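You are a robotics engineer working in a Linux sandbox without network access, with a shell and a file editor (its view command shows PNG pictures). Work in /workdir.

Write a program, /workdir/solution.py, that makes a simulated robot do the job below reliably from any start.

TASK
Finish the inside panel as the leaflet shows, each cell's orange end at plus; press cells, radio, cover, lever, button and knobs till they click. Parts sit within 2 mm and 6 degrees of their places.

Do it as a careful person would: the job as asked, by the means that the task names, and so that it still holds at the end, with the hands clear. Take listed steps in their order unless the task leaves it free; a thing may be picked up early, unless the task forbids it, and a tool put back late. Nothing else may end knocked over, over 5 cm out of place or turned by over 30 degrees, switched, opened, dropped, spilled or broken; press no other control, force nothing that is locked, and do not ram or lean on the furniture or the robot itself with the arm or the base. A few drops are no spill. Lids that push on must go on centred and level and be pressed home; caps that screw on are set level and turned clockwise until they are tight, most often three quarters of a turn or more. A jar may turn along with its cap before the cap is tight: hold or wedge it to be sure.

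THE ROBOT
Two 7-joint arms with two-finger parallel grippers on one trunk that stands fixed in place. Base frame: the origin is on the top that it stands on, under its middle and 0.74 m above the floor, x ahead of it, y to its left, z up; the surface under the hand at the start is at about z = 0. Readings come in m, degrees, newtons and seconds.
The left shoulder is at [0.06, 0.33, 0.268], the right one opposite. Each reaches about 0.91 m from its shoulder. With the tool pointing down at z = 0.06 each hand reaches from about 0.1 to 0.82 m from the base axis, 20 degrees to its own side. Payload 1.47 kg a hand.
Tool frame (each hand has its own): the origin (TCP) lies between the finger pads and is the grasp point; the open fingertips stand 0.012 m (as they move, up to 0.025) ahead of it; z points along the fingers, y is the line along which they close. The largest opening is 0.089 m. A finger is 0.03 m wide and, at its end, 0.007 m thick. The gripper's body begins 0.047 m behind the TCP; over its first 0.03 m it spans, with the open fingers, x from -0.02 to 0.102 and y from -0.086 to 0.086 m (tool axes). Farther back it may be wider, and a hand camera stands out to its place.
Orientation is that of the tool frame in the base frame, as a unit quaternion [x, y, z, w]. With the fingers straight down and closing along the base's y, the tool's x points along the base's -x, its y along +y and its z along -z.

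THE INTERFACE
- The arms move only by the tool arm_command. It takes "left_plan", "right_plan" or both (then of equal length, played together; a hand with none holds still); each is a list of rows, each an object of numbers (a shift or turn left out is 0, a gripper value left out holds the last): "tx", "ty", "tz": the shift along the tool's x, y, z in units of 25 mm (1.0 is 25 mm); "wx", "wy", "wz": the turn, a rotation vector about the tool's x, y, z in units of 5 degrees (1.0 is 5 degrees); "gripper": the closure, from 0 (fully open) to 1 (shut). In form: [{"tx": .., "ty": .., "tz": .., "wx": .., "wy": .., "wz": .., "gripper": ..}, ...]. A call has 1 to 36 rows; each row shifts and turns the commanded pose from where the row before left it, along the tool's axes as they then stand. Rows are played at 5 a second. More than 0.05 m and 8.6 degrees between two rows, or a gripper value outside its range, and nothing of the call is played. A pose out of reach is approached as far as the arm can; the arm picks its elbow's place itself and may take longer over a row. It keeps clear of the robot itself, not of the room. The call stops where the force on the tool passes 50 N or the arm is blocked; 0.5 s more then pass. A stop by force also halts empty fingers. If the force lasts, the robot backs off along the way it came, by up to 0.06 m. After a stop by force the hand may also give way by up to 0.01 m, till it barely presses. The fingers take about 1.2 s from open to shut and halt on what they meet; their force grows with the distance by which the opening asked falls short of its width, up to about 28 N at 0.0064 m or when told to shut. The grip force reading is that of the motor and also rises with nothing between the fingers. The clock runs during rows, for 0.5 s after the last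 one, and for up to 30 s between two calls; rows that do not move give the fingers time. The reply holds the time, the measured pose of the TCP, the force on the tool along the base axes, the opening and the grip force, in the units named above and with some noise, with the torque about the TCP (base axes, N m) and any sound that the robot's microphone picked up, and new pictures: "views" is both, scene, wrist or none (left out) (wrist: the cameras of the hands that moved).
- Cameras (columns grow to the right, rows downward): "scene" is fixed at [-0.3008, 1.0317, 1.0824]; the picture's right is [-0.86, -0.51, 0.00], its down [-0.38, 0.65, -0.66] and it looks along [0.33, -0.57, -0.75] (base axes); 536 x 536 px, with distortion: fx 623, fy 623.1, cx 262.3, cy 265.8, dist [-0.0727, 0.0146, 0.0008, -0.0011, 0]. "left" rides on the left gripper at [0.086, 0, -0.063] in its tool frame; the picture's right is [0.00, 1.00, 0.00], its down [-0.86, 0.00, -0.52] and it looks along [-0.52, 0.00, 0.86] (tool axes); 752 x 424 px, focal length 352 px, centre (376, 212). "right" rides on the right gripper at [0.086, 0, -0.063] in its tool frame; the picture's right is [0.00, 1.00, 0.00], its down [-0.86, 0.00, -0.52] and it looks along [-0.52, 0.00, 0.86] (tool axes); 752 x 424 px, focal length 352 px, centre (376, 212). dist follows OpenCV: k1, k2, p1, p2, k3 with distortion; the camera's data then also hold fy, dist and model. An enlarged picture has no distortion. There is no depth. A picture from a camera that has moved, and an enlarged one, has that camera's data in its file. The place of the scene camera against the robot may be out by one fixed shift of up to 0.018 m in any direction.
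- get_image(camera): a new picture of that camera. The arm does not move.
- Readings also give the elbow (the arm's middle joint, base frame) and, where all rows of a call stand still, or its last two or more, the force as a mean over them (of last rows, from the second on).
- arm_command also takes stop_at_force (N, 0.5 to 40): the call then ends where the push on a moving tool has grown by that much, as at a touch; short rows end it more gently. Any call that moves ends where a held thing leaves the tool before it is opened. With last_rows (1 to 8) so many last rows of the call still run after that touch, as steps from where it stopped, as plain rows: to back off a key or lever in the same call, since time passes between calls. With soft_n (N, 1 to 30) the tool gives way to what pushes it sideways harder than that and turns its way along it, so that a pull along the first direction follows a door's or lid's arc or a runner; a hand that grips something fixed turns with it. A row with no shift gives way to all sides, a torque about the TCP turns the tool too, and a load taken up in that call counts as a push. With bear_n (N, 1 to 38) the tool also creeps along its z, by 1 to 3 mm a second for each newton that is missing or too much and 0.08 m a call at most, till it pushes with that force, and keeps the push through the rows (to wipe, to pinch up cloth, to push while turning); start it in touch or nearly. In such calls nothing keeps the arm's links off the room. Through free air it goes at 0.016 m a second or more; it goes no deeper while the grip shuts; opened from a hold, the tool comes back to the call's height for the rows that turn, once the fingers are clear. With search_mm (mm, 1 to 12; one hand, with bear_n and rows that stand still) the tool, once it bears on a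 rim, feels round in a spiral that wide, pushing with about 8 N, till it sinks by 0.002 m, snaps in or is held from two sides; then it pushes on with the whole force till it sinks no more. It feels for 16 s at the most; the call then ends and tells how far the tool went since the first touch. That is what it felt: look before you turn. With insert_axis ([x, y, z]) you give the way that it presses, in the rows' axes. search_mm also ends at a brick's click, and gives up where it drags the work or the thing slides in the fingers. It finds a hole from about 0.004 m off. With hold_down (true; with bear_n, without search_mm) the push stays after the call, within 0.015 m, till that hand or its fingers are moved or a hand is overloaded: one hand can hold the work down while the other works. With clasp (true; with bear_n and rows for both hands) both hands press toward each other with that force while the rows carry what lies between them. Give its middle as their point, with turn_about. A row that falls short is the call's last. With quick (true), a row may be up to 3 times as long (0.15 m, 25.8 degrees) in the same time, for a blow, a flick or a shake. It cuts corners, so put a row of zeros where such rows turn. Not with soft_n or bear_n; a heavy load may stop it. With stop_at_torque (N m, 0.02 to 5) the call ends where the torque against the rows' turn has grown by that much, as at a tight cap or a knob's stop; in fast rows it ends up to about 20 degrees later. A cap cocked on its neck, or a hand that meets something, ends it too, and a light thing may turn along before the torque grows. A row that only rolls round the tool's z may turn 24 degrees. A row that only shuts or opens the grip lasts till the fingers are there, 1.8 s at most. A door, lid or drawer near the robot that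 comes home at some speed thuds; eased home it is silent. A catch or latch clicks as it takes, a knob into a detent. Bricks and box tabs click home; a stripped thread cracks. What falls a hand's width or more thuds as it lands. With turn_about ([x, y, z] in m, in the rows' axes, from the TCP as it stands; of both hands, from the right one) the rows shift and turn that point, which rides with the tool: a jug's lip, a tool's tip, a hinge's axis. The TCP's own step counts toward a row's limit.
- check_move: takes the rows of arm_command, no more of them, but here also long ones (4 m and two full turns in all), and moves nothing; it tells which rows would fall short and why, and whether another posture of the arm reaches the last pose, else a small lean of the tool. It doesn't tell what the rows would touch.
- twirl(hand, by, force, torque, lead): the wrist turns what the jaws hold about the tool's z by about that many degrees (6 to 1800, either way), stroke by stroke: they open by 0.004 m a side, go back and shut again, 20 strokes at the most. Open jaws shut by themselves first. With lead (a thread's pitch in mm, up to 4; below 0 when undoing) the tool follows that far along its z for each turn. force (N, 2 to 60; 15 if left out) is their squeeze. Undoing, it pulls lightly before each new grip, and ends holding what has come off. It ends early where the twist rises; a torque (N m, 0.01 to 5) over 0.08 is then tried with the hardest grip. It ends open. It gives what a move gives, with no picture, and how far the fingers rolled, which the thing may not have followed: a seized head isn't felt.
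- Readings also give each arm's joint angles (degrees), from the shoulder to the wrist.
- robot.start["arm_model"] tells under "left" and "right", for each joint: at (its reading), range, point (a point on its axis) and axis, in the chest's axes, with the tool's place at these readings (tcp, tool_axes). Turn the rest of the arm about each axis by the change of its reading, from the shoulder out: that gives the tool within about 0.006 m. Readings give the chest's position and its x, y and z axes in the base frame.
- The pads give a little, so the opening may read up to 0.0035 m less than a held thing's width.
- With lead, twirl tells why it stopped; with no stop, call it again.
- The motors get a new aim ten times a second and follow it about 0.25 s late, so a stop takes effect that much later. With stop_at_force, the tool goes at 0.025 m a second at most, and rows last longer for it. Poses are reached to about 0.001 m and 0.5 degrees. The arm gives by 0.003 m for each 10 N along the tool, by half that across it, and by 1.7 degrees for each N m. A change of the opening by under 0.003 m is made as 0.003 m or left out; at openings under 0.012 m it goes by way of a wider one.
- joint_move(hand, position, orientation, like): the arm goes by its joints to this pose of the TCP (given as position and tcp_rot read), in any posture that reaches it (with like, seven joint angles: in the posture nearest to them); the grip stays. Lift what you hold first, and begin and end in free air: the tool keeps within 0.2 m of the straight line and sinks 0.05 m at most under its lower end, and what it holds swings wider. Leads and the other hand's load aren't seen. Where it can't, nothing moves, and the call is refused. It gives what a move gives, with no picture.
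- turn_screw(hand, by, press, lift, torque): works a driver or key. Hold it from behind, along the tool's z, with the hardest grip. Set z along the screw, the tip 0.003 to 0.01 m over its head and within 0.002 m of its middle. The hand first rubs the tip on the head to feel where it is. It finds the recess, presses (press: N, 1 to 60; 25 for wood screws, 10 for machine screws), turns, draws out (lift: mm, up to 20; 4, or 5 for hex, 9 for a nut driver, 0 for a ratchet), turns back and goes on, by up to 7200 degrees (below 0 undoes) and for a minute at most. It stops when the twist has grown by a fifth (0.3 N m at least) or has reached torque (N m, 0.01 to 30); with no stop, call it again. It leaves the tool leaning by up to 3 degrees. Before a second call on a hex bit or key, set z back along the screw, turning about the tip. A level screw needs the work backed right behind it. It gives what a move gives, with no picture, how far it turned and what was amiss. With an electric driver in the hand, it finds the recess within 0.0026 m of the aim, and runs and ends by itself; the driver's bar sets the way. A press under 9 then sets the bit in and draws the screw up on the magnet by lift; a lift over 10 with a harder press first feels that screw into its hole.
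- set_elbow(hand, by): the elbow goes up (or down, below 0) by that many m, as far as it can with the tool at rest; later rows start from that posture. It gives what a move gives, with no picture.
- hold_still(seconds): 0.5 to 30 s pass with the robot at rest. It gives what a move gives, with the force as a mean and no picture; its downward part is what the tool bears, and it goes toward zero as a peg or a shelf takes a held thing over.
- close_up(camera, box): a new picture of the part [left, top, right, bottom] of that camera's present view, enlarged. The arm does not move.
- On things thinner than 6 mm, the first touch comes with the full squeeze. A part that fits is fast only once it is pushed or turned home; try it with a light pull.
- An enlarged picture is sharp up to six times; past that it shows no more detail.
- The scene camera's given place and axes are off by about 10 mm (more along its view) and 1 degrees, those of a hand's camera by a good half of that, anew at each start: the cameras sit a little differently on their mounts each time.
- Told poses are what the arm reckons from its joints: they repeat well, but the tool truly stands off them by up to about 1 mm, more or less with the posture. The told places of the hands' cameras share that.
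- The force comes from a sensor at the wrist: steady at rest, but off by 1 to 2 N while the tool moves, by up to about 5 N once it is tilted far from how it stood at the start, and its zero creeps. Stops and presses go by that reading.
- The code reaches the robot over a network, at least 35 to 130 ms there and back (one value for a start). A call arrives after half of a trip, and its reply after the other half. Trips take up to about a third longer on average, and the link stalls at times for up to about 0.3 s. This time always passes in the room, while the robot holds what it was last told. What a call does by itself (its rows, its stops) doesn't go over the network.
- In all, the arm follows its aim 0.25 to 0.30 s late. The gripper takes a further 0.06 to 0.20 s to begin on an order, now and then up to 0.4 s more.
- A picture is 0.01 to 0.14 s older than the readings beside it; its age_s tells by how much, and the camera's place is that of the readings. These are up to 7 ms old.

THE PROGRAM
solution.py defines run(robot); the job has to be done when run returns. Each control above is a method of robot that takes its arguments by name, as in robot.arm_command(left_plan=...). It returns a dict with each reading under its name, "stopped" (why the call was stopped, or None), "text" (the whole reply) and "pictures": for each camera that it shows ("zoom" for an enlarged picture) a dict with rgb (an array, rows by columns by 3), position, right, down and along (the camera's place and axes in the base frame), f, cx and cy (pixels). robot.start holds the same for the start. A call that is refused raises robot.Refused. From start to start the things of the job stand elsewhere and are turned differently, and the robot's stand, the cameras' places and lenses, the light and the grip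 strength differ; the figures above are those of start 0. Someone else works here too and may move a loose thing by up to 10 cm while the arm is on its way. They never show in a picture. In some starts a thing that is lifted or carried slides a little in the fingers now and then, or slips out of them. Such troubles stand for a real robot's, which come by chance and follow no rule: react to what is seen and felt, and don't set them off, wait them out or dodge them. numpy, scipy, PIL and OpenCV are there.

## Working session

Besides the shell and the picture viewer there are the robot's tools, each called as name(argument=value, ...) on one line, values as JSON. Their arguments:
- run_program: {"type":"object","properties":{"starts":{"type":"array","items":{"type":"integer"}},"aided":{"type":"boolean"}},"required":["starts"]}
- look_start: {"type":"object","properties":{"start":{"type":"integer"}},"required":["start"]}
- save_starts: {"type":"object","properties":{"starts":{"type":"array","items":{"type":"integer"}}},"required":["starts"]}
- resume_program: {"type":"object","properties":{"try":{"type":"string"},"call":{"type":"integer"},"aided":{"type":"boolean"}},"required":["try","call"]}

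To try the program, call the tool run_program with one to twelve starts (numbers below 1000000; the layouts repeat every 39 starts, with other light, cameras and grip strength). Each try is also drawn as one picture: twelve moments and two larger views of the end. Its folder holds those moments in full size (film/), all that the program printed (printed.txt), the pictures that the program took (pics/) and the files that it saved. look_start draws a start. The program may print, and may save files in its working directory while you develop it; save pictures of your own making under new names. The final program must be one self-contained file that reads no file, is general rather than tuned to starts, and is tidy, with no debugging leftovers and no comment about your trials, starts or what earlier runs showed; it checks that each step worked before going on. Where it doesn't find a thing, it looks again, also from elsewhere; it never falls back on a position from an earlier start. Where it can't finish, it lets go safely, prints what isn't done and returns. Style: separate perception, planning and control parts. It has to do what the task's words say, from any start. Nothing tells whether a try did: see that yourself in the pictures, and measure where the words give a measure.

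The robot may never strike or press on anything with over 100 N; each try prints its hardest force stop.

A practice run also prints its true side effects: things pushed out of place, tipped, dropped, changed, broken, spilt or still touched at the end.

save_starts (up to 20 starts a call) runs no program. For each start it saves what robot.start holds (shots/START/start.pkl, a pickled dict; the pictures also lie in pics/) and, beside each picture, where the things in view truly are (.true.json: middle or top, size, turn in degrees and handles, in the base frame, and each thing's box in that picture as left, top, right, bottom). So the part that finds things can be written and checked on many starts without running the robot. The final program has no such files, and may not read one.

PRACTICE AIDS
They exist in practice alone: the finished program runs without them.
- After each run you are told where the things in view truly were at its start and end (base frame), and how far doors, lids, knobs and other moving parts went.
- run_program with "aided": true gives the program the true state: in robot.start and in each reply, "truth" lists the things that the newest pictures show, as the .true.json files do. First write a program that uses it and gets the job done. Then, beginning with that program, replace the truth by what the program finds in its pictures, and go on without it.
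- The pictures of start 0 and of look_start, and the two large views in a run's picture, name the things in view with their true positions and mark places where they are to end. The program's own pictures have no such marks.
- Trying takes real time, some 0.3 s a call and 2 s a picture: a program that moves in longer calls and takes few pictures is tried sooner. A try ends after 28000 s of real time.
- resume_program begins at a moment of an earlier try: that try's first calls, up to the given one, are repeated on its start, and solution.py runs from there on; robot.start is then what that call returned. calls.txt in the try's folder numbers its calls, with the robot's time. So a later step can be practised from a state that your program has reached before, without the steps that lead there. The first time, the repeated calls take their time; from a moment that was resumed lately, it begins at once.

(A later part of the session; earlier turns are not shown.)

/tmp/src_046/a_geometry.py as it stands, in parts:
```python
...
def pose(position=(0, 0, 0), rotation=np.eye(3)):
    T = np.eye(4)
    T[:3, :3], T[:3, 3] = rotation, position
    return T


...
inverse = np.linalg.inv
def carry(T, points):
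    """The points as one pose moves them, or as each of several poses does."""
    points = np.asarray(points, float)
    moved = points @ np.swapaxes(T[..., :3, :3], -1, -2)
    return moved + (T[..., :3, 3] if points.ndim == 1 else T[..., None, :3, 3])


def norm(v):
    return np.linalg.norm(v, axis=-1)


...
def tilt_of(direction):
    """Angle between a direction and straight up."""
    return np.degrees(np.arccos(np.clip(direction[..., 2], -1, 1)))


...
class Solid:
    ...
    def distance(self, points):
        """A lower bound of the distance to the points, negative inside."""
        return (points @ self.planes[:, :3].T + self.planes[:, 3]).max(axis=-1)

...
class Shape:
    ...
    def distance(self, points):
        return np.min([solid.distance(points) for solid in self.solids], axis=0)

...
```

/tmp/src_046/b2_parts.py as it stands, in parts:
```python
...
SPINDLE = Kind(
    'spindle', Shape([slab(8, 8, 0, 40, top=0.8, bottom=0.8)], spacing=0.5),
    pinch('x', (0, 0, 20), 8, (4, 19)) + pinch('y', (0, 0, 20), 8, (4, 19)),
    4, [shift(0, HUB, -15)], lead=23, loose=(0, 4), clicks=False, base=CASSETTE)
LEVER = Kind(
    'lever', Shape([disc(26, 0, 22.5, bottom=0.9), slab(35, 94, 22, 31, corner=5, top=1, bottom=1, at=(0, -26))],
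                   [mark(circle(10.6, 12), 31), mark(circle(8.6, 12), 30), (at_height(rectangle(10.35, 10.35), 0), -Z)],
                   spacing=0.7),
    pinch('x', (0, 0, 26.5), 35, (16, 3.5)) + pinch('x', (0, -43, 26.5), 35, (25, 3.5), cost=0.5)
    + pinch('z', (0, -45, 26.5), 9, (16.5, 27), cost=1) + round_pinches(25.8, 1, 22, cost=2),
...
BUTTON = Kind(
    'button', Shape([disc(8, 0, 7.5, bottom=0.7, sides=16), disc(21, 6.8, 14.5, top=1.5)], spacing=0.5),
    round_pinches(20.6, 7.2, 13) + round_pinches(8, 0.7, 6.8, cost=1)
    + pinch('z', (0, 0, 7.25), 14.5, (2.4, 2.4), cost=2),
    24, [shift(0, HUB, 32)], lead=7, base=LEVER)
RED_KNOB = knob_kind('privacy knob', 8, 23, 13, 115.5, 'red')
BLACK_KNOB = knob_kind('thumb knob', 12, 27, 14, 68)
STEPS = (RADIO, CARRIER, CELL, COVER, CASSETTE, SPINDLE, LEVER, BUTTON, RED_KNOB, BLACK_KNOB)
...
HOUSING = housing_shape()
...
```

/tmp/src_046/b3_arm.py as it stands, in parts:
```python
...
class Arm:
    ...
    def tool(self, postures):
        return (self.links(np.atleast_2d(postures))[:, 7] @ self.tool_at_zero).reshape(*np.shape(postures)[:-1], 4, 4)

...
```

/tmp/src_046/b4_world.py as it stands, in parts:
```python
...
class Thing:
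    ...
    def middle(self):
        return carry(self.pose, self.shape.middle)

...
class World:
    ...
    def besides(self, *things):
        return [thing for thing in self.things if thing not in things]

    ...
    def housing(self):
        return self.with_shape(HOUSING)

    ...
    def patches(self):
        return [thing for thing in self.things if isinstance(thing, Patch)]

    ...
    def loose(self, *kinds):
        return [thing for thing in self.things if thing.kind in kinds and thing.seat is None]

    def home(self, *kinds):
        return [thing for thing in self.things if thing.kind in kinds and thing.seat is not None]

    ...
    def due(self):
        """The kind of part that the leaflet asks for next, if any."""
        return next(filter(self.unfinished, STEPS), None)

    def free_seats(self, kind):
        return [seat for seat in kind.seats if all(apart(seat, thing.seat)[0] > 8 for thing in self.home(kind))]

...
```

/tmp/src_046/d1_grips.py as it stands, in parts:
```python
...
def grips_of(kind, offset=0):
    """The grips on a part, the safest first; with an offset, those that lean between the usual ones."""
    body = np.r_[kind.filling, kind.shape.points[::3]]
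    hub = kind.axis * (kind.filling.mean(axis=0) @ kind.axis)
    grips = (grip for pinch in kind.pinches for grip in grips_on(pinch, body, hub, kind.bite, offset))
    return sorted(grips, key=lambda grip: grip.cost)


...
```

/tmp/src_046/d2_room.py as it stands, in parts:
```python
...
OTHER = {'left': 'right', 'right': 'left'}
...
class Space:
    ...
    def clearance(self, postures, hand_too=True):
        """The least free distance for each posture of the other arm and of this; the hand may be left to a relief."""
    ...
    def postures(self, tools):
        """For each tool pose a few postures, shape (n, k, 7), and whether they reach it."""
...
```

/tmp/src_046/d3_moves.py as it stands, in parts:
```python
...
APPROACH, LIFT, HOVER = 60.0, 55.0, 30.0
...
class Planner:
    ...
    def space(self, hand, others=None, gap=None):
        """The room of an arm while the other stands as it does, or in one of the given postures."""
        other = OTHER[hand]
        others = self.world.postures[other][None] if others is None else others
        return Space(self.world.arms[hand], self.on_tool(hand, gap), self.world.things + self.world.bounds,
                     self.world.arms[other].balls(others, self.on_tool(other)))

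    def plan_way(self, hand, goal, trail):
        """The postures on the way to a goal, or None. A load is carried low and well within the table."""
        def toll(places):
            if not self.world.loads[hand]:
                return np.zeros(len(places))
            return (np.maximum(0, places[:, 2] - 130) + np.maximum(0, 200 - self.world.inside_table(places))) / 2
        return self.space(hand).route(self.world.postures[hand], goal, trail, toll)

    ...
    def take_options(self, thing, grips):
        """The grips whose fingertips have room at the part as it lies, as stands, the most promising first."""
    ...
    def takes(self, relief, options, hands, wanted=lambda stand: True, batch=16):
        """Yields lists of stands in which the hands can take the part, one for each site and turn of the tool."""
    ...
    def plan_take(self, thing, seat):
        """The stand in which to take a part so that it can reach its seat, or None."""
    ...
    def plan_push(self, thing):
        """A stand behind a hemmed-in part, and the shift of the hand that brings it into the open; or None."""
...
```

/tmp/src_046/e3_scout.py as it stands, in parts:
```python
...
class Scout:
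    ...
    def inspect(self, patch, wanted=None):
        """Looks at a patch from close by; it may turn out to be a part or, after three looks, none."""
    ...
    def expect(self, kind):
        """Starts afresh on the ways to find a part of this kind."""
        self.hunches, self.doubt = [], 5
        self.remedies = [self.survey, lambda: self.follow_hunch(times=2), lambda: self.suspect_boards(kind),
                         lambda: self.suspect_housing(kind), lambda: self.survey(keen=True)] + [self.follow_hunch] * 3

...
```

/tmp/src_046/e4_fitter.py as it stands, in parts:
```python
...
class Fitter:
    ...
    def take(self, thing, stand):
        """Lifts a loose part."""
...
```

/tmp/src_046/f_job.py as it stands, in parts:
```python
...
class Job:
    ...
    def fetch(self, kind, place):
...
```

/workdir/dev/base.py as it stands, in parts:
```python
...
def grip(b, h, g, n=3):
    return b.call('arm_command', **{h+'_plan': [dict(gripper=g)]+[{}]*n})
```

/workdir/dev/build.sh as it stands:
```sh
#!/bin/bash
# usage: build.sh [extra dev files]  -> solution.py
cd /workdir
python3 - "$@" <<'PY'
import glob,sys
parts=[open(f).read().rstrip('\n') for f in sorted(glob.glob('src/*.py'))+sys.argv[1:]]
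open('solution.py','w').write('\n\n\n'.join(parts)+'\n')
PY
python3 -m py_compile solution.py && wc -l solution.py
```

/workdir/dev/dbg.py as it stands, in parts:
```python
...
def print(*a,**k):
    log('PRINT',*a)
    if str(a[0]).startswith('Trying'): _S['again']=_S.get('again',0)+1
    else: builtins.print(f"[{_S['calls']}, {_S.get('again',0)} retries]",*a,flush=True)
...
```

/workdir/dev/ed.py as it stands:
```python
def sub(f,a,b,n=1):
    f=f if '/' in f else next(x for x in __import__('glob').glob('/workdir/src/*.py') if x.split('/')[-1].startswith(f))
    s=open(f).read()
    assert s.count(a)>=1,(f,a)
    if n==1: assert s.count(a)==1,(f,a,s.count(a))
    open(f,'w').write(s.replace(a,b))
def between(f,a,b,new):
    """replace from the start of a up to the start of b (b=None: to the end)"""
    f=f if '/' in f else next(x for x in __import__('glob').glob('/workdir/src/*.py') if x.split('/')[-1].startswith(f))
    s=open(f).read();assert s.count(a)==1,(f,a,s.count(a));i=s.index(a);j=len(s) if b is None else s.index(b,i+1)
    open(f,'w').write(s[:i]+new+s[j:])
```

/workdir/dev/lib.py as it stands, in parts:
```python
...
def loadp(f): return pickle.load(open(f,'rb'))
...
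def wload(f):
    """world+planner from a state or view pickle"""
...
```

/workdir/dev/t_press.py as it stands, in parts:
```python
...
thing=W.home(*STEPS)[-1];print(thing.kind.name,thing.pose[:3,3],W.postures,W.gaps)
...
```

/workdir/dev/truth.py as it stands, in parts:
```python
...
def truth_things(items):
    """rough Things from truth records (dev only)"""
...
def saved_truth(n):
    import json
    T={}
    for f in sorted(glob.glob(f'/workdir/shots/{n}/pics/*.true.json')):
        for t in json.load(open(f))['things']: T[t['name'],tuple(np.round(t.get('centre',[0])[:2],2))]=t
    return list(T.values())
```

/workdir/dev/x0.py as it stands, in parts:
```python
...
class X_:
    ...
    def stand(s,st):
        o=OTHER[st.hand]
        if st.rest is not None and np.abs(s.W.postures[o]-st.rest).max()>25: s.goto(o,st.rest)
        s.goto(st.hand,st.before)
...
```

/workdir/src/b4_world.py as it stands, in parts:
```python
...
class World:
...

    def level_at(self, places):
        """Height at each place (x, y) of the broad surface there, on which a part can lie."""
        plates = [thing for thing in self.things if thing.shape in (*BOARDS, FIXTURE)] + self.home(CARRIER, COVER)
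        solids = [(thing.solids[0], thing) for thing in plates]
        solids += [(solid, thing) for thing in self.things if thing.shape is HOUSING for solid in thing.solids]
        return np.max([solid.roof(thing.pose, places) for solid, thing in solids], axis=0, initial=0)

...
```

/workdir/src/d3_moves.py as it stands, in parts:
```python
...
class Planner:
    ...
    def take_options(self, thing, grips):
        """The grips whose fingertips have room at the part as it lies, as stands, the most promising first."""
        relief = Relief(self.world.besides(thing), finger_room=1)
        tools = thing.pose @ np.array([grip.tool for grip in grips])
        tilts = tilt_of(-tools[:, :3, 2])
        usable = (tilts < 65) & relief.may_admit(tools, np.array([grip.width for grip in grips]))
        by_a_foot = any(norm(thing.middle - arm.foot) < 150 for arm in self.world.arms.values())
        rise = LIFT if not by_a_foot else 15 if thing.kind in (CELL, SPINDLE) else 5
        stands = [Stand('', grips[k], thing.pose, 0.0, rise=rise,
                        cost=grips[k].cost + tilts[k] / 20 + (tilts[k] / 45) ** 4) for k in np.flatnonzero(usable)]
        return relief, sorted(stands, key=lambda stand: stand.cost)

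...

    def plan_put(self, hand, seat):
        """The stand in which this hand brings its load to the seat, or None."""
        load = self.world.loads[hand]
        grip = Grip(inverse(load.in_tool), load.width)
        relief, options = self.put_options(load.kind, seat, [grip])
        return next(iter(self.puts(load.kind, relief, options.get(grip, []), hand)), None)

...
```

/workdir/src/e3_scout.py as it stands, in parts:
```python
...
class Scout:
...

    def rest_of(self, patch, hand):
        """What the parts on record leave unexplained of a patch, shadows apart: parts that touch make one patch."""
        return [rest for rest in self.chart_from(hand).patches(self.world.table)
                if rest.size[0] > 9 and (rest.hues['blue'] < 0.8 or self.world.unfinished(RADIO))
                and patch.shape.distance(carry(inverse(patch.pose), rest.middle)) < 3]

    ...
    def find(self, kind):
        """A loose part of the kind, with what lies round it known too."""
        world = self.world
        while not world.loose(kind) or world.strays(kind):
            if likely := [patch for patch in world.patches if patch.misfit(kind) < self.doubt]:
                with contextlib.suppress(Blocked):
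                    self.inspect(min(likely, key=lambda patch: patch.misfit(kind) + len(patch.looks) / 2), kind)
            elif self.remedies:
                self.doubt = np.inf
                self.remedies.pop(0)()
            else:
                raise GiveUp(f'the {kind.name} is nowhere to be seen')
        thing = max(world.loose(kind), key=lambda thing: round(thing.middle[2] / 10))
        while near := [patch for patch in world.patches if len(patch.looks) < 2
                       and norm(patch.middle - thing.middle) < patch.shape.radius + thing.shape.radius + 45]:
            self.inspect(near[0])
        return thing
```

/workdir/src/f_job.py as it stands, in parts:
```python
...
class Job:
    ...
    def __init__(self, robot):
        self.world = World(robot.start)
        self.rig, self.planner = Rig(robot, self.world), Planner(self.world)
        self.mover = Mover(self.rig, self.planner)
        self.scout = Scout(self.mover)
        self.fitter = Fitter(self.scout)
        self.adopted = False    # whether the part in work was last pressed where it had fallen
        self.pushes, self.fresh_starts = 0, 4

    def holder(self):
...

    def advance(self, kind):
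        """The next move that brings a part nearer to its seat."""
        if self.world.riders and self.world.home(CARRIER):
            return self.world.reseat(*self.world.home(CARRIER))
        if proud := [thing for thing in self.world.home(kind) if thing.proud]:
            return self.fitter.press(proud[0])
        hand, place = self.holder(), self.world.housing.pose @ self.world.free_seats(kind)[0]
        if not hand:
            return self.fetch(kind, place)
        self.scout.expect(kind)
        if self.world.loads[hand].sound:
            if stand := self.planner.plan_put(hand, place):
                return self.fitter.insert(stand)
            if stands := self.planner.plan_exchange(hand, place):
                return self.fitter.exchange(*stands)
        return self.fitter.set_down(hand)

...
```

View /workdir/dev/m1.png

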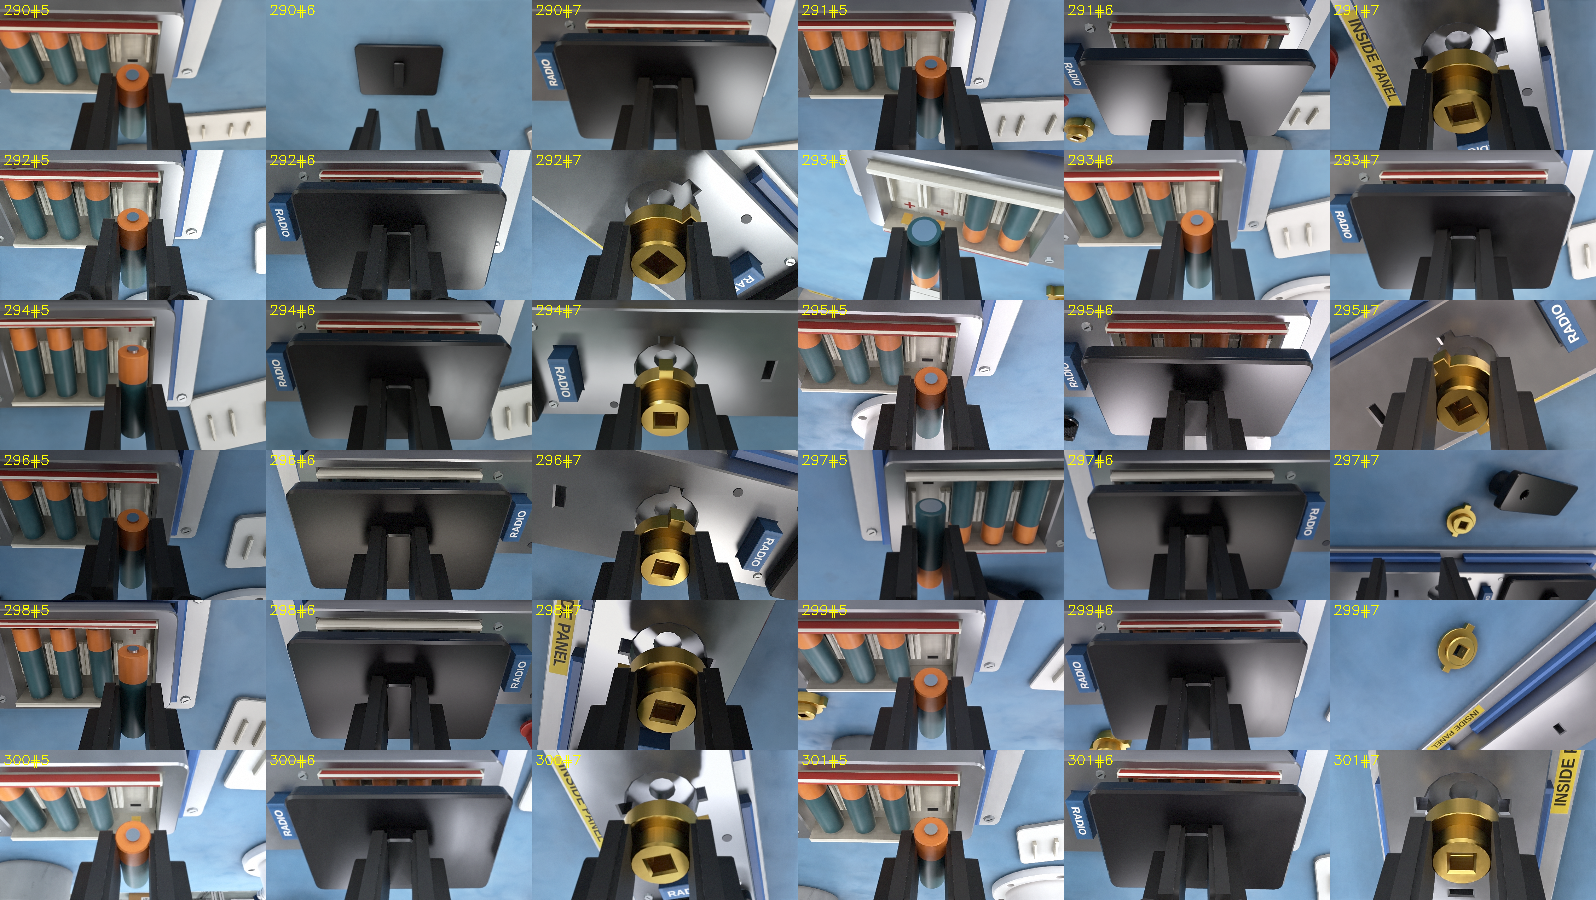

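```bash
cd /workdir; cp -r src /tmp/src_048; cp -r src dev/src_048; sed -n 1,214p src/d2_room.py; ls runs/033_start219/s03[5-7]*.pkl runs/032_start180/s04[01]*.pkl
```

```text
# ======================================================================================
# Planning: free room for the hands and ways for the arms
# ======================================================================================

OTHER = {'left': 'right', 'right': 'left'}
SIDE = {'left': 1, 'right': -1}
JOINT_WEIGHTS = np.array([1, 1, 0.8, 0.8, 0.5, 0.5, 0.3])
GUARD = np.array([0, 10, 32, 26, 26, 26, 26, 0])       # the room that the robot itself keeps round each link
TUCKS = ((-15, 140), (-30, 135), (-20, 115))            # shoulder and elbow angles that draw the hand in and up


class Relief:
    """The heights of the things on the table, one for each square millimetre."""
    CORNER, SIZE = np.array([-300, -1000]), np.array([1200, 2000])

    def __init__(self, things, finger_room):
        heights = np.zeros(self.SIZE, np.float32)
        for thing in things:
            for solid in thing.solids:
                cells = self.cell(carry(thing.pose, solid.corners))
                (x0, y0), (x1, y1) = cells.min(axis=0), cells.max(axis=0) + 1
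                places = np.stack(np.mgrid[x0:x1, y0:y1], axis=-1) + self.CORNER
                heights[x0:x1, y0:y1] = np.maximum(heights[x0:x1, y0:y1], solid.roof(thing.pose, places))
        self.heights = heights
        self.for_fingers = cv2.dilate(heights, np.ones((2 * finger_room + 1,) * 2)) + 0.4
        self.for_body = cv2.dilate(heights, np.ones((13, 13))) + 6

    def cell(self, points):
        return np.clip((points[..., :2] - self.CORNER + 0.5).astype(int), 0, self.SIZE - 1)

    def over(self, heights, points):
        """How far each point lies above the given heights."""
        cells = self.cell(points)
        return points[..., 2] - heights[cells[..., 0], cells[..., 1]]

    def admits(self, tool, gap, opened, back=60):
        """Whether the hand has room at this pose and on its straight way there."""
        fingers, rest = hand_skin(gap, opened)
        tools = np.array([tool @ shift(z=-way) for way in np.linspace(0, back, 1 if tool[2, 2] < -0.99 else 5)])
        return all(self.over(heights, carry(tools, points)).min() > 0 for heights, points in (
            (self.for_fingers, fingers[::17]), (self.for_body, rest), (self.for_fingers, fingers)))

    def may_admit(self, tools, gaps):
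        """A quick first test of many tool poses by their fingertips alone."""
        scales = np.c_[np.ones(len(gaps)), gaps / 2 + 3, tip_reach(gaps)]
        tips = block((-13.5, 0, 13.5), (-1, 1), (1,)) * scales[:, None]
        return self.over(self.for_fingers, carry(tools, tips)).min(axis=-1) > 0


def hull_planes(thing):
    """The planes of a few simple convex hulls round a thing."""
    hulls = [thing.shape] if thing.kind else thing.shape.solids
    for hull in hulls:
        planes = getattr(hull, 'planes', ())
        if not 0 < len(planes) <= 10:
            planes = np.c_[np.r_[np.eye(3), -np.eye(3)], np.r_[-hull.corners.max(axis=0), hull.corners.min(axis=0)]]
        yield planes @ inverse(thing.pose)


def load_balls(kind, in_tool):
    """Balls round a part in the fingers."""
    centres = carry(in_tool, lattice(kind.shape.low + 3, kind.shape.high - 3, 25))
    return np.c_[centres, np.full(len(centres), 7)]


class Space:
    """The room of one arm among the things on the table, for one or more postures of the other arm."""

    def __init__(self, arm, on_tool, things, others):
        self.arm, self.on_tool = arm, on_tool
        self.other_centres, radii, links = others
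        self.other_radii = radii + GUARD[links]
        hulls = [planes for thing in things if thing.shape is not ARM_FOOT for planes in hull_planes(thing)]
        self.planes = np.concatenate(hulls).astype(np.float32)
        self.firsts = np.cumsum([0] + [len(planes) for planes in hulls[:-1]])

    def clearance(self, postures, hand_too=True):
        """The least free distance for each posture of the other arm and of this; the hand may be left to a relief."""
        centres, radii, links = self.arm.balls(postures, self.on_tool)
        centres = centres.astype(np.float32)
        moving, hand = (links >= 2) & (hand_too | (links < 7)), links == 7
        heights = centres[:, moving] @ self.planes[:, :3].T + self.planes[:, 3]
        world = np.minimum(np.maximum.reduceat(heights, self.firsts, axis=2).min(axis=2), centres[:, moving, 2])
        least = (world - radii[moving]).min(axis=1)
        for inner, outer, guard in ((links <= 1, links >= 5, 0), (links <= 2, hand, 1),
                                    (np.isin(links, (3, 4)), hand, 0)):
            guarded = (radii + guard * GUARD[links])[inner]
            least = np.minimum(least, ball_gap(centres[:, inner], guarded, centres[:, outer], radii[outer]))
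        return np.minimum(least, self.from_other(centres, radii))

    def from_other(self, centres, radii):
        return np.array([ball_gap(centres, radii, other[None], self.other_radii) for other in self.other_centres])

    def crowds(self, posture):
        """Whether this posture is in the way of each posture of the other arm."""
        return self.from_other(*self.arm.balls(posture[None], self.on_tool)[:2])[:, 0] < 5

    def postures(self, tools):
        """For each tool pose a few postures, shape (n, k, 7), and whether they reach it."""
        arm, tools = self.arm, np.asarray(tools)
        wrists = tools[:, :3, 3] - 200 * tools[:, :3, 2] - arm.foot
        bearing = np.degrees(np.arctan2(wrists[:, 1], wrists[:, 0])) * arm.sense
        styles = np.array([(0, 10, 0, 120, 0, 70, 0), (0, 10, 0, 120, 100, 80, 0), (0, 10, 0, 120, -100, 80, 0),
                           (50, 20, -50, 140, 0, 60, 0), (-50, 20, 50, 140, 0, 60, 0),
                           (20, -20, -20, 150, 150, -60, 0), (-20, -20, 20, 150, -150, -60, 0)])
        seeds = (styles + bearing[:, None, None] * np.eye(7)[0]).reshape(-1, 7)
        targets = np.repeat(tools, len(styles), axis=0)
        turned = arm.tool(seeds)[:, :3, :3].transpose(0, 2, 1) @ targets[:, :3, :3]
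        roll = np.arctan2(turned[:, 1, 0] - turned[:, 0, 1], turned[:, 0, 0] + turned[:, 1, 1])
        seeds[:, 6] = np.degrees(roll) * arm.sense
        postures, reached = arm.solve(targets, seeds)
        return postures.reshape(len(tools), -1, 7), reached.reshape(len(tools), -1)

    def strain(self, postures):
        """How far a posture is from an easy one."""
        return (np.abs(postures[..., 2]) / 60 + np.abs(postures[..., 4]) / 120
                + np.clip(25 - postures[..., 5], 0, 40) / 7 + np.maximum(0, 22 - self.arm.slack(postures)) / 8
                + np.maximum(0, 45 - postures[..., 3]) / 15)

    def stands(self, ways, hand_too=False, bother=0.0):
        """For each list of tool poses: the postures along it, their cost (infinite where none do), and which
        of the other arm's postures suits them best; bother is the cost of each of those."""
        ways = np.asarray(ways)
        postures, usable = self.postures(ways[:, 0])
        which = np.nonzero(usable)[0]
        paths, costs, rests = np.zeros((*ways.shape[:2], 7)), np.full(len(ways), np.inf), np.zeros(len(ways), int)
        if not len(which):
            return paths, costs, rests
        steps, least = [postures[usable]], np.full((len(self.other_centres), len(which)), np.inf)
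        for k in range(ways.shape[1]):
            if k:
                step, reached = self.arm.solve(ways[which, k], steps[-1], rounds=10, relax=0)
                least[:, ~reached | (np.abs(step - steps[0]).max(axis=1) > 45)] = 0
                steps.append(step)
            least = np.minimum(least, self.clearance(steps[-1], hand_too))
        steps = np.stack(steps, axis=1)
        tight = np.where(least > 6, np.maximum(0, 30 - least) / 8 + np.reshape(bother, (-1, 1)), np.inf)
        cost = self.strain(steps).max(axis=1) + tight.min(axis=0)
        for k in np.flatnonzero(cost < np.inf):
            if cost[k] < costs[which[k]]:
                paths[which[k]], costs[which[k]], rests[which[k]] = steps[k], cost[k], tight[:, k].argmin()
        return paths, costs, rests

    def route(self, start, goal, trail, toll, margin=25.0):
        """Postures to pass, by straight lines in the joints, from start to goal; None if no way is found.
        The trail that led to the start may serve again. toll gives the cost of passing places with the tool."""
        ends = np.array([start, goal])
        at_ends = self.clearance(ends)[0]

        def free(postures):
            away = np.abs(postures[:, None] - ends) @ JOINT_WEIGHTS
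            return self.clearance(postures)[0] > np.minimum(margin, (at_ends - 2 + away / 2).min(axis=1))

        def open_line(a, b):
            line = np.linspace(a, b, int(np.abs(b - a) @ JOINT_WEIGHTS / 2) + 3)
            places = self.arm.tool(line)[:, :3, 3]
            chord = np.linspace(places[0], places[-1], len(line))
            plain = norm(places - chord).max() < 150 and places[:, 2].min() > places[[0, -1], 2].min() - 35
            return plain and free(line[::6]).all() and free(line).all()

        if open_line(start, goal):
            return [goal]
        way = None
        for nodes in itertools.accumulate(self.waypoints(ends, trail), lambda old, new: np.r_[old, new]):
            usable = free(nodes) & (self.arm.slack(nodes) > 4) & (nodes[:, 5] > min(15, *ends[:, 5]) - 1)
            nodes = np.r_[ends, nodes[usable]]
            tolls = toll(self.arm.tool(nodes)[:, :3, 3])
            found = shortest_way(nodes, tolls, open_line)
            way = list(nodes[found]) if found else way
            if found and tolls[found[:-1]].sum() < 20:
                break
        return way or (self.route(start, goal, trail, toll, margin / 2) if margin > 15 else None)

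    def waypoints(self, ends, trail):
        """Yields postures that a way may pass: the usual ones, then some low over the table, then any."""
        above = np.array([shift(z=z) @ tool for z in (25, 55, 120, 220) for tool in self.arm.tool(ends)])
        raised, _ = self.arm.solve(above, np.tile(ends, (4, 1)), relax=0)
        tucked = [(swing, shoulder, 0, elbow, 0, 180 - shoulder - elbow, roll) for shoulder, elbow in TUCKS
                  for swing, *_, roll in np.linspace(*ends, 5)]
        yield np.r_[raised, (raised[::2] + raised[1::2]) / 2, tucked, np.reshape(trail, (-1, 7))]
        random = np.random.default_rng(0)
        between = ends[0] + np.clip(random.uniform(-0.3, 1.3, (400, 1)), 0, 1) * (ends[1] - ends[0])
        tools = self.arm.tool(between[:100])
        tools[:, :3, 3] = np.c_[random.normal(tools[:, :2, 3], 70), random.uniform(95, 185, len(tools))]
        yield self.arm.solve(tools, between[:100], relax=0)[0]
        yield between + random.uniform(0, 1, (400, 1)) ** 2 * random.normal((0, -25, 0, -15, 0, 15, 0), 30, (400, 7))


def shortest_way(nodes, tolls, open_line):
    """The nodes to pass from the first to the second; only the lines that seem to be of use are tested."""
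    lengths, checked = norm((nodes[:, None] - nodes) * JOINT_WEIGHTS) ** 1.1 + 25 + tolls, set()
    for _ in range(400):
        before = dijkstra(lengths, indices=0, return_predecessors=True)[1]
        path = [1]
        while path[0] > 0:
            path.insert(0, before[path[0]])
        if path[0] < 0:
            break
        for a, b in zip(path, path[1:]):
            if (a, b) not in checked and not open_line(nodes[a], nodes[b]):
                lengths[a, b] = lengths[b, a] = 0
                lengths[:, [a, b]] *= 1.05
                break
            checked.add((a, b))
        else:
            return path[1:]
    return None


def ball_gap(centres, radii, others, other_radii):
    """The least distance between two sets of balls, for each of n pairs of sets."""
    squares = ((centres ** 2).sum(axis=2)[..., None] + (others ** 2).sum(axis=2)[:, None]
               - 2 * centres @ others.transpose(0, 2, 1))
    return (np.sqrt(np.maximum(squares, 0)) - radii[:, None] - other_radii).min(axis=(1, 2))
runs/032_start180/s0400.pkl
runs/032_start180/s0411.pkl
runs/032_start180/s0418.pkl
runs/033_start219/s0353.pkl
runs/033_start219/s0363.pkl
runs/033_start219/s0364.pkl
runs/033_start219/s0376.pkl
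```

```bash
cd /workdir; cat src/d1_grips.py | sed -n 5,75p; cat > /tmp/t6.py <<'EOF'
exec(open('/workdir/dev/lib.py').read())
W,P=wload(sys.argv[1]);K=BLACK_KNOB;th,=W.loose(K);seat=W.housing.pose@K.seats[0]
print(th.middle,[ (t.kind.name) for t in W.things if t.kind], {h:W.postures[h].round() for h in OTHER})
for i in range(6):
    t=time.process_time();s=P.plan_take(th,seat)
    if s is None: print('none');break
    keep=dict(W.postures);W.postures[OTHER[s.hand]]=s.rest;W.gaps[s.hand]=s.opened
    way=P.plan_way(s.hand,s.before,[]);cl=P.space(s.hand).clearance(s.before[None])[0]
    W.postures.update(keep)
    print('%.0fs'%(time.process_time()-t),s.hand,'cost %.1f'%s.cost,'w',s.grip.width,s.opened,'z',s.tool[:3,2],s.before.round(),'clear',cl,'way',way and len(way),flush=True)
    P.refused.append((s.hand,s.tool))
r=P.plan_push(th);print(r and (r[0].hand,r[1],r[0].tool[:3,3]))
EOF
export OMP_NUM_THREADS=1; (python3 /tmp/t6.py runs/032_start180/s0418.pkl > /tmp/o1 2>&1 &); python3 /tmp/t6.py runs/033_start219/s0363.pkl; sleep 15; cat /tmp/o1
```

```text
@dataclass(eq=False)
class Grip:
    tool: np.ndarray            # the tool's pose in the part's frame
    width: float
    cost: float = 0.0
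    site: tuple = ()            # where on the part, seen along its axis


def grips_on(pinch, body, hub, bite, offset):
    """Every way in which the pads cover enough of the pinch's faces while the hand stays off the body."""
    faces = lattice((-pinch.half[0], 0, -pinch.half[1]), (pinch.half[0], 0, pinch.half[1]), 1.5)
    body, hub = carry(inverse(pinch.frame), body), carry(inverse(pinch.frame), hub)
    beside = np.abs(body[:, 1]) - pinch.width / 2
    for angle in pinch.leans:
        lean = turn(Y, angle + offset)
        face, solid = faces @ lean[:3, :3], body @ lean[:3, :3]
        side = np.abs(face[:, 0]).max() + 16
        asides = [sign * (side - inside) for inside in (7, 12, 20, 32) for sign in (1, -1) if side > inside + 4]
        for aside in [0.0] + asides:
            inset = 15 - np.abs(face[:, 0] - aside)
            under = np.abs(solid[:, 0] - aside) < 17
            in_plate, in_bar = under & (beside > 0.3) & (beside < 11), under & (beside > 7) & (beside < 18)
            deepest = min(solid[in_plate, 2].min(initial=99) - 0.8, solid[in_bar, 2].min(initial=99) + 5,
                          solid[:, 2].min() + 45)
            if inset.max() < 2:
                continue
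            first = face[inset >= 2, 2].min()
            for tip in np.unique(np.minimum(first + bite + np.array([0, 1.2, 2.5, 4, 6, 9, 13, 19]), deepest)):
                covered = np.minimum(inset + 1, tip - face[:, 2])
                patch = face[covered >= 0.25 * bite]
                if covered.max() < bite - 0.1 or (span := norm(np.ptp(patch, axis=0))) < 2:
                    continue
                arm = norm((patch.mean(axis=0) - hub @ lean[:3, :3])[[0, 2]])
                cost = 4 * bite / min(covered.max(), 3 * bite) + 8 / min(span, 20) + 0.06 * (arm + abs(aside))
                tool = pinch.frame @ lean @ shift(aside, 0, tip - tip_reach(pinch.width))
                for spin in (0, 180):
                    yield Grip(tool @ turn(Z, spin), pinch.width, pinch.cost + cost, tuple(pinch.frame[:2, 3]))


@functools.cache
def grips_of(kind, offset=0):
    """The grips on a part, the safest first; with an offset, those that lean between the usual ones."""
    body = np.r_[kind.filling, kind.shape.points[::3]]
    hub = kind.axis * (kind.filling.mean(axis=0) @ kind.axis)
    grips = (grip for pinch in kind.pinches for grip in grips_on(pinch, body, hub, kind.bite, offset))
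    return sorted(grips, key=lambda grip: grip.cost)


def fingertips(heading, lean=0, nod=0):
    """The shut fingertips resting on the origin; if they lean to a side or nod, by their lowest edge."""
    edge = shift(13.5 * np.sign(nod), -7 * np.sign(lean), -tip_reach(0))
    return Grip(turn(Z, heading) @ DOWN @ turn(X, lean) @ turn(Y, nod) @ edge, 0)


def wider(width, by):
    return min(width + by, FULL_GAP)


def side_by_side(giving, taking):
    """Whether a second hand can come and take the part with its grip, and the first one leave."""
    between = inverse(giving.tool) @ taking.tool
    givers = hand_boxes(giving.width, wider(giving.width, 8))
    fingers, rest = hand_skin(taking.width, wider(taking.width, 8))
    for step, backs in ((23, [(0, 0)]), (2, [(0, 0), (0, 15), (0, 40), (15, 0), (40, 0)])):
        for giver_back, taker_back in backs:
            T = shift(z=giver_back) @ between @ shift(z=-taker_back)
            near, far = carry(T, fingers[::step]), carry(T, rest[::step])
            if (box_distance(givers[0], near) < 3 or box_distance(givers[1], near) < 8
                    or box_distance(givers[0], far) < 8 or box_distance(givers[1], far) < 20):
                return False
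    return True
[169.15 318.39  13.1 ] ['radio', 'carrier', 'cell', 'cell', 'cell', 'cell', 'cover', 'cassette', 'spindle', 'lever', 'thumb knob', 'button', 'privacy knob'] {'left': array([ -8., -28.,  -0., 160.,  -2.,  62.,  -7.]), 'right': array([-82.,  -8.,  -3., 108.,  -0.,  64.,   0.])}
39s left cost 22.1 w 27 36 z [-0.58 -0.27 -0.77] [  -1.   25.  -16.  136. -167.  -61.   -4.] clear [6.86] way None
35s left cost 23.6 w 27 41 z [-0.32 -0.27 -0.91] [ -28.    5.    6.  149. -171.  -50. -170.] clear [14.29] way 4
31s left cost 14.1 w 27 41 z [-0.44 -0.37 -0.82] [ -12.  -21.  -11.  166.    8.   68. -166.] clear [7.33] way 3
none
('left', array([ -0., -80.,   0.]), array([179.81, 362.87,  27.51]))
[170.27 317.77  12.94] ['thumb knob', 'radio', 'carrier', 'cell', 'cell', 'cell', 'cell', 'cover', 'cassette', 'spindle', 'lever', 'button', 'privacy knob'] {'left': array([-22., -51.,  13., 172.,  12.,  59., 160.]), 'right': array([-82.,  -8.,  -3., 108.,  -0.,  64.,   0.])}
31s left cost 14.9 w 27 41 z [-0.37 -0.52 -0.77] [ -24.  -15.   -9.  164.   13.   69. -166.] clear [3.73] way 3
41s left cost 22.0 w 27 36 z [-0.58 -0.26 -0.77] [  -1.   25.  -16.  136. -167.  -61.   -3.] clear [6.58] way None
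31s left cost 14.0 w 27 41 z [-0.44 -0.36 -0.82] [ -12.  -20.  -11.  165.    8.   68. -166.] clear [7.07] way 3
42s left cost 20.0 w 27 41 z [-0.26 -0.22 -0.94] [ -22.   -1.    3.  153. -170.  -46. -167.] clear [10.74] way 4
```

```bash
cd /workdir; cat > /tmp/t7.py <<'EOF'
exec(open('/workdir/dev/lib.py').read())
for drop in eval(sys.argv[1]):
    W,P=wload('runs/033_start219/s0363.pkl');K=BLACK_KNOB;th,=W.loose(K);seat=W.housing.pose@K.seats[0]
    W.things=W.besides(*W.home(*drop))
    t=time.process_time()
    relief,opts=P.take_options(th,grips_of(K));found=[s for b in P.takes(relief,opts,OTHER) for s in b]
    print([k.name for k in drop],'%.0fs'%(time.process_time()-t),len(found),[(s.hand[0],round(s.cost,1),round(s.grip.width),round(tilt_of(-s.tool[:3,2]))) for s in sorted(found,key=lambda s:s.cost)[:8]],flush=True)
EOF
export OMP_NUM_THREADS=1; (python3 /tmp/t7.py "[(),(RED_KNOB,)]" > /tmp/o1 2>&1 &); python3 /tmp/t7.py "[(RED_KNOB,BUTTON,LEVER,SPINDLE),STEPS]" | sed 's/np.float64//g'; sleep 5; sed 's/np.float64//g' /tmp/o1; cat dev/t_plan.py | head -40
```

```text
['privacy knob', 'button', 'lever', 'spindle'] 4s 13 [('r', (11.2), 27, 45), ('r', (12.5), 27, 45), ('r', (14.3), 27, 45), ('r', (14.4), 27, 45), ('l', (14.7), 27, 30), ('l', (19.4), 27, 45), ('l', (20.8), 27, 45), ('l', (21.1), 27, 45)]
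['radio', 'carrier', 'cell', 'cover', 'cassette', 'spindle', 'lever', 'button', 'privacy knob', 'thumb knob'] 3s 13 [('r', (11.2), 27, 45), ('r', (12.5), 27, 45), ('l', (13.0), 27, 30), ('r', (13.5), 27, 45), ('r', (14.3), 27, 45), ('l', (19.4), 27, 45), ('l', (20.8), 27, 45), ('l', (21.1), 27, 45)]
[] 4s 0 []
['privacy knob'] 3s 2 [('l', (21.6), 27, 45), ('l', (21.9), 27, 45)]
none
('left', array([ 19.13, -46.19,   0.  ]), array([167.7 , 353.82,  27.51]))
exec(open('/workdir/dev/lib.py').read());exec(open('/workdir/dev/truth.py').read())
only=os.environ.get('ONLY','').split(',')
for n in map(int,sys.argv[1:]):
    st=loadp(f'shots/{n}/start.pkl');W=World(st);W.things+=truth_things(saved_truth(n))
    for h in OTHER: W.postures[h]=np.array(st[h+'_joint angles']);W.gaps[h]=88
    P=Planner(W);line=f'{n}'
    for k in STEPS:
        for seat in k.seats:
            S=W.housing.pose@seat
            if not W.loose(k): W.things.append(Thing(k.shape,S,k,seat));continue
            th=W.loose(k)[0];t=time.time()
            if only==[''] or k.name in only:
                b=P.plan_take(th,S)
                if not b or b.cost>float(os.environ.get('OVER',0))+2*grips_of(k)[0].cost: line+=f' | {k.name[:4]} '+(f'{b.hand[0].upper()} c{b.cost:.0f} t{tilt_of(-b.tool[:3,2]):.0f} w{b.grip.width:.0f}' if b else f'NONE')+f' {th.middle[:2].round().astype(int)}'
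            th.pose=S;th.seat=seat
    print(line,flush=True)
```

```bash
cd /workdir; ls shots | tr '\n' ' '; cat > /tmp/e.py <<'EOF'
exec(open('/workdir/dev/ed.py').read())
sub('d3','''    def plan_put(self, hand, seat):''','''    def any_takes(self, thing, count=12):
        """Some stands in which a part can be taken, whatever is to become of it; the best first."""
        batches = self.takes(*self.take_options(thing, grips_of(thing.kind)), OTHER)
        return sorted(itertools.islice(itertools.chain.from_iterable(batches), count), key=lambda stand: stand.cost)

    def plan_rescue(self, thing):
        """The stand in which to take a part now, if those that are fitted before it would shut it in; else None."""
        later = Planner(self.world.just_before(thing.kind)).any_takes(thing)
        now = self.any_takes(thing) if len(later) < 6 else []
        return now[0] if len(now) > len(later) else None

    def plan_put(self, hand, seat):''')
sub('b4','''    def level_at(self, places):''','''    def just_before(self, kind):
        """The table as it will be when this kind of part is due."""
        later, earlier = copy.copy(self), STEPS[:STEPS.index(kind)]
        later.things = self.besides(*self.loose(*earlier)) + [
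            Thing(other.shape, self.housing.pose @ seat, other, seat)
            for other in earlier for seat in self.free_seats(other)]
        return later

    def level_at(self, places):''')
EOF
python3 /tmp/e.py; cat > /tmp/t8.py <<'EOF'
exec(open('/workdir/dev/lib.py').read());exec(open('/workdir/dev/truth.py').read())
for n in map(int,sys.argv[1:]):
    st=loadp(f'shots/{n}/start.pkl');W=World(st);W.things+=truth_things(saved_truth(n))
    for h in OTHER: W.postures[h]=np.array(st[h+'_joint angles']);W.gaps[h]=88
    W=W.just_before(SPINDLE);P=Planner(W)
    for k in (LEVER,BUTTON,RED_KNOB,BLACK_KNOB):
        if not W.loose(k): print(n%39,k.name,'not in truth');continue
        th=W.loose(k)[0];L=Planner(W.just_before(k)).any_takes(th)
        df=min(norm((th.middle-a.foot)[:2]) for a in W.arms.values());dh=float(HOUSING.distance(carry(inverse(W.housing.pose),th.middle)))
        if len(L)<12 or L[0].cost>14 or (df<160 and dh<110):
            N=P.any_takes(th);print(n%39,k.name,th.middle[:2].round(),'foot %.0f housing %.0f'%(df,dh),'later',len(L),L and '%.1f'%L[0].cost,'now',len(N),N and '%.1f'%N[0].cost,flush=True)
EOF
export OMP_NUM_THREADS=1; (python3 /tmp/t8.py $(seq 1001 2 1039) > /tmp/o1 2>&1 &); python3 /tmp/t8.py $(seq 1002 2 1039) > /tmp/o2 2>&1; sleep 10; cat /tmp/o1 /tmp/o2 | sort -n | grep -v "not in"; cat /tmp/o1 /tmp/o2 | grep "not in" | tr '\n' ';'
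```

```text
0 1 10 1001 1002 1003 1004 1005 1006 1007 1008 1009 1010 1011 1012 1013 1014 1015 1016 1017 1018 1019 1020 1021 1022 1023 1024 1025 1026 1027 1028 1029 1030 1031 1032 1033 1034 1035 1036 1037 1038 1039 1040 11 12 13 14 15 16 17 18 19 2 20 21 22 23 24 25 26 27 28 29 3 30 31 32 33 34 35 36 37 38 4 5 6 7 8 9 0 button [ 25. 247.] foot 90 housing 160 later 2 11.1 now 2 11.1
2 thumb knob [173. 219.] foot 158 housing 62 later 12 4.6 now 12 4.6
3 button [138. 260.] foot 105 housing 97 later 12 8.5 now 12 8.5
5 button [185. 411.] foot 149 housing 106 later 12 13.9 now 12 13.9
11 button [185. 241.] foot 153 housing 50 later 12 15.5 now 12 15.5
18 privacy knob [141. 214.] foot 141 housing 44 later 12 4.9 now 12 5.3
22 thumb knob [ 111. -189.] foot 150 housing 74 later 12 5.3 now 12 5.3
24 button [158. 253.] foot 125 housing 77 later 12 7.4 now 12 7.4
24 thumb knob [169. 318.] foot 110 housing 66 later 1 16.5 now 12 11.2
26 button [166. 264.] foot 125 housing 86 later 12 8.1 now 12 8.1
30 lever [ 48. 217.] foot 114 housing 277 later 1 20.5 now 1 20.5
35 button [191. 303.] foot 134 housing 97 later 12 7.3 now 12 7.3
37 button [ 91. 235.] foot 100 housing 98 later 12 8.7 now 12 8.7
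37 lever [181. 299.] foot 125 housing 83 later 11 8.0 now 11 8.0
13 privacy knob not in truth;15 button not in truth;17 thumb knob not in truth;19 thumb knob not in truth;25 button not in truth;29 privacy knob not in truth;14 button not in truth;
```

```bash
cd /workdir; cat > /tmp/e.py <<'EOF'
exec(open('/workdir/dev/ed.py').read())
sub('b4','''    def just_before(self, kind):''','''    def by_a_foot(self, thing):
        return any(norm(thing.middle - arm.foot) < 150 for arm in self.arms.values())

    def in_the_lane(self, thing):
        """Whether it lies between the foot of an arm and the housing."""
        return self.by_a_foot(thing) and HOUSING.distance(carry(inverse(self.housing.pose), thing.middle)) < 110

    def just_before(self, kind):''')
sub('d3','''        by_a_foot = any(norm(thing.middle - arm.foot) < 150 for arm in self.world.arms.values())
        rise = LIFT if not by_a_foot else''','''        rise = LIFT if not self.world.by_a_foot(thing) else''')
sub('e3','''        while near := [patch for patch in world.patches if len(patch.looks) < 2
                       and norm(patch.middle - thing.middle) < patch.shape.radius + thing.shape.radius + 45]:
            self.inspect(near[0])
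        return thing''','''        self.look_into(lambda patch: norm(patch.middle - thing.middle) < patch.shape.radius + thing.shape.radius + 45)
        return thing''')
sub('e3','''    def rest_of(self, patch, hand):''','''    def look_into(self, matters):
        """Has a close look or two at each patch that matters."""
        while patches := [patch for patch in self.world.patches if len(patch.looks) < 2 and matters(patch)]:
            self.inspect(patches[0])

    def rest_of(self, patch, hand):''')
sub('f_','''        self.pushes, self.fresh_starts = 0, 4
''','''        self.pushes, self.fresh_starts, self.rescues = 0, 4, 6
''')
sub('f_','''    def advance(self, kind):''','''    def rescue(self):
        """A part that the tall ones would shut in, and the stand in which to take it while there is room; or None."""
        self.scout.look_into(self.world.in_the_lane)
        for thing in filter(self.world.in_the_lane, self.world.loose(*STEPS)):
            if self.rescues and (stand := self.planner.plan_rescue(thing)):
                self.rescues -= 1
                return thing, stand
        return None

    def advance(self, kind):''')
sub('f_','''            return self.fetch(kind, place)
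        self.scout.expect(kind)
        if self.world.loads[hand].sound:''','''            rescue = self.rescue() if kind is SPINDLE else None
            return self.fitter.take(*rescue) if rescue else self.fetch(kind, place)
        self.scout.expect(kind)
        if self.world.loads[hand].kind is kind and self.world.loads[hand].sound:''')
EOF
python3 /tmp/e.py; awk 'length>120' src/*.py; diff -r /tmp/src_048 src | grep -c '^[<>]'; grep -n "plan_take" dev/dbg.py | cut -c1-220; ls dev/resume.txt; dev/build.sh dev/dbg.py
```

```text
54
66:for _name in('plan_take','plan_put','plan_set_down','plan_press','plan_look'):
2951 solution.py
ls: cannot access 'dev/resume.txt': No such file or directory
```

```bash
cd /workdir; sed -i "66s/'plan_take',/'plan_take','plan_rescue',/" dev/dbg.py; dev/build.sh dev/dbg.py
```

```text
2951 solution.py
```

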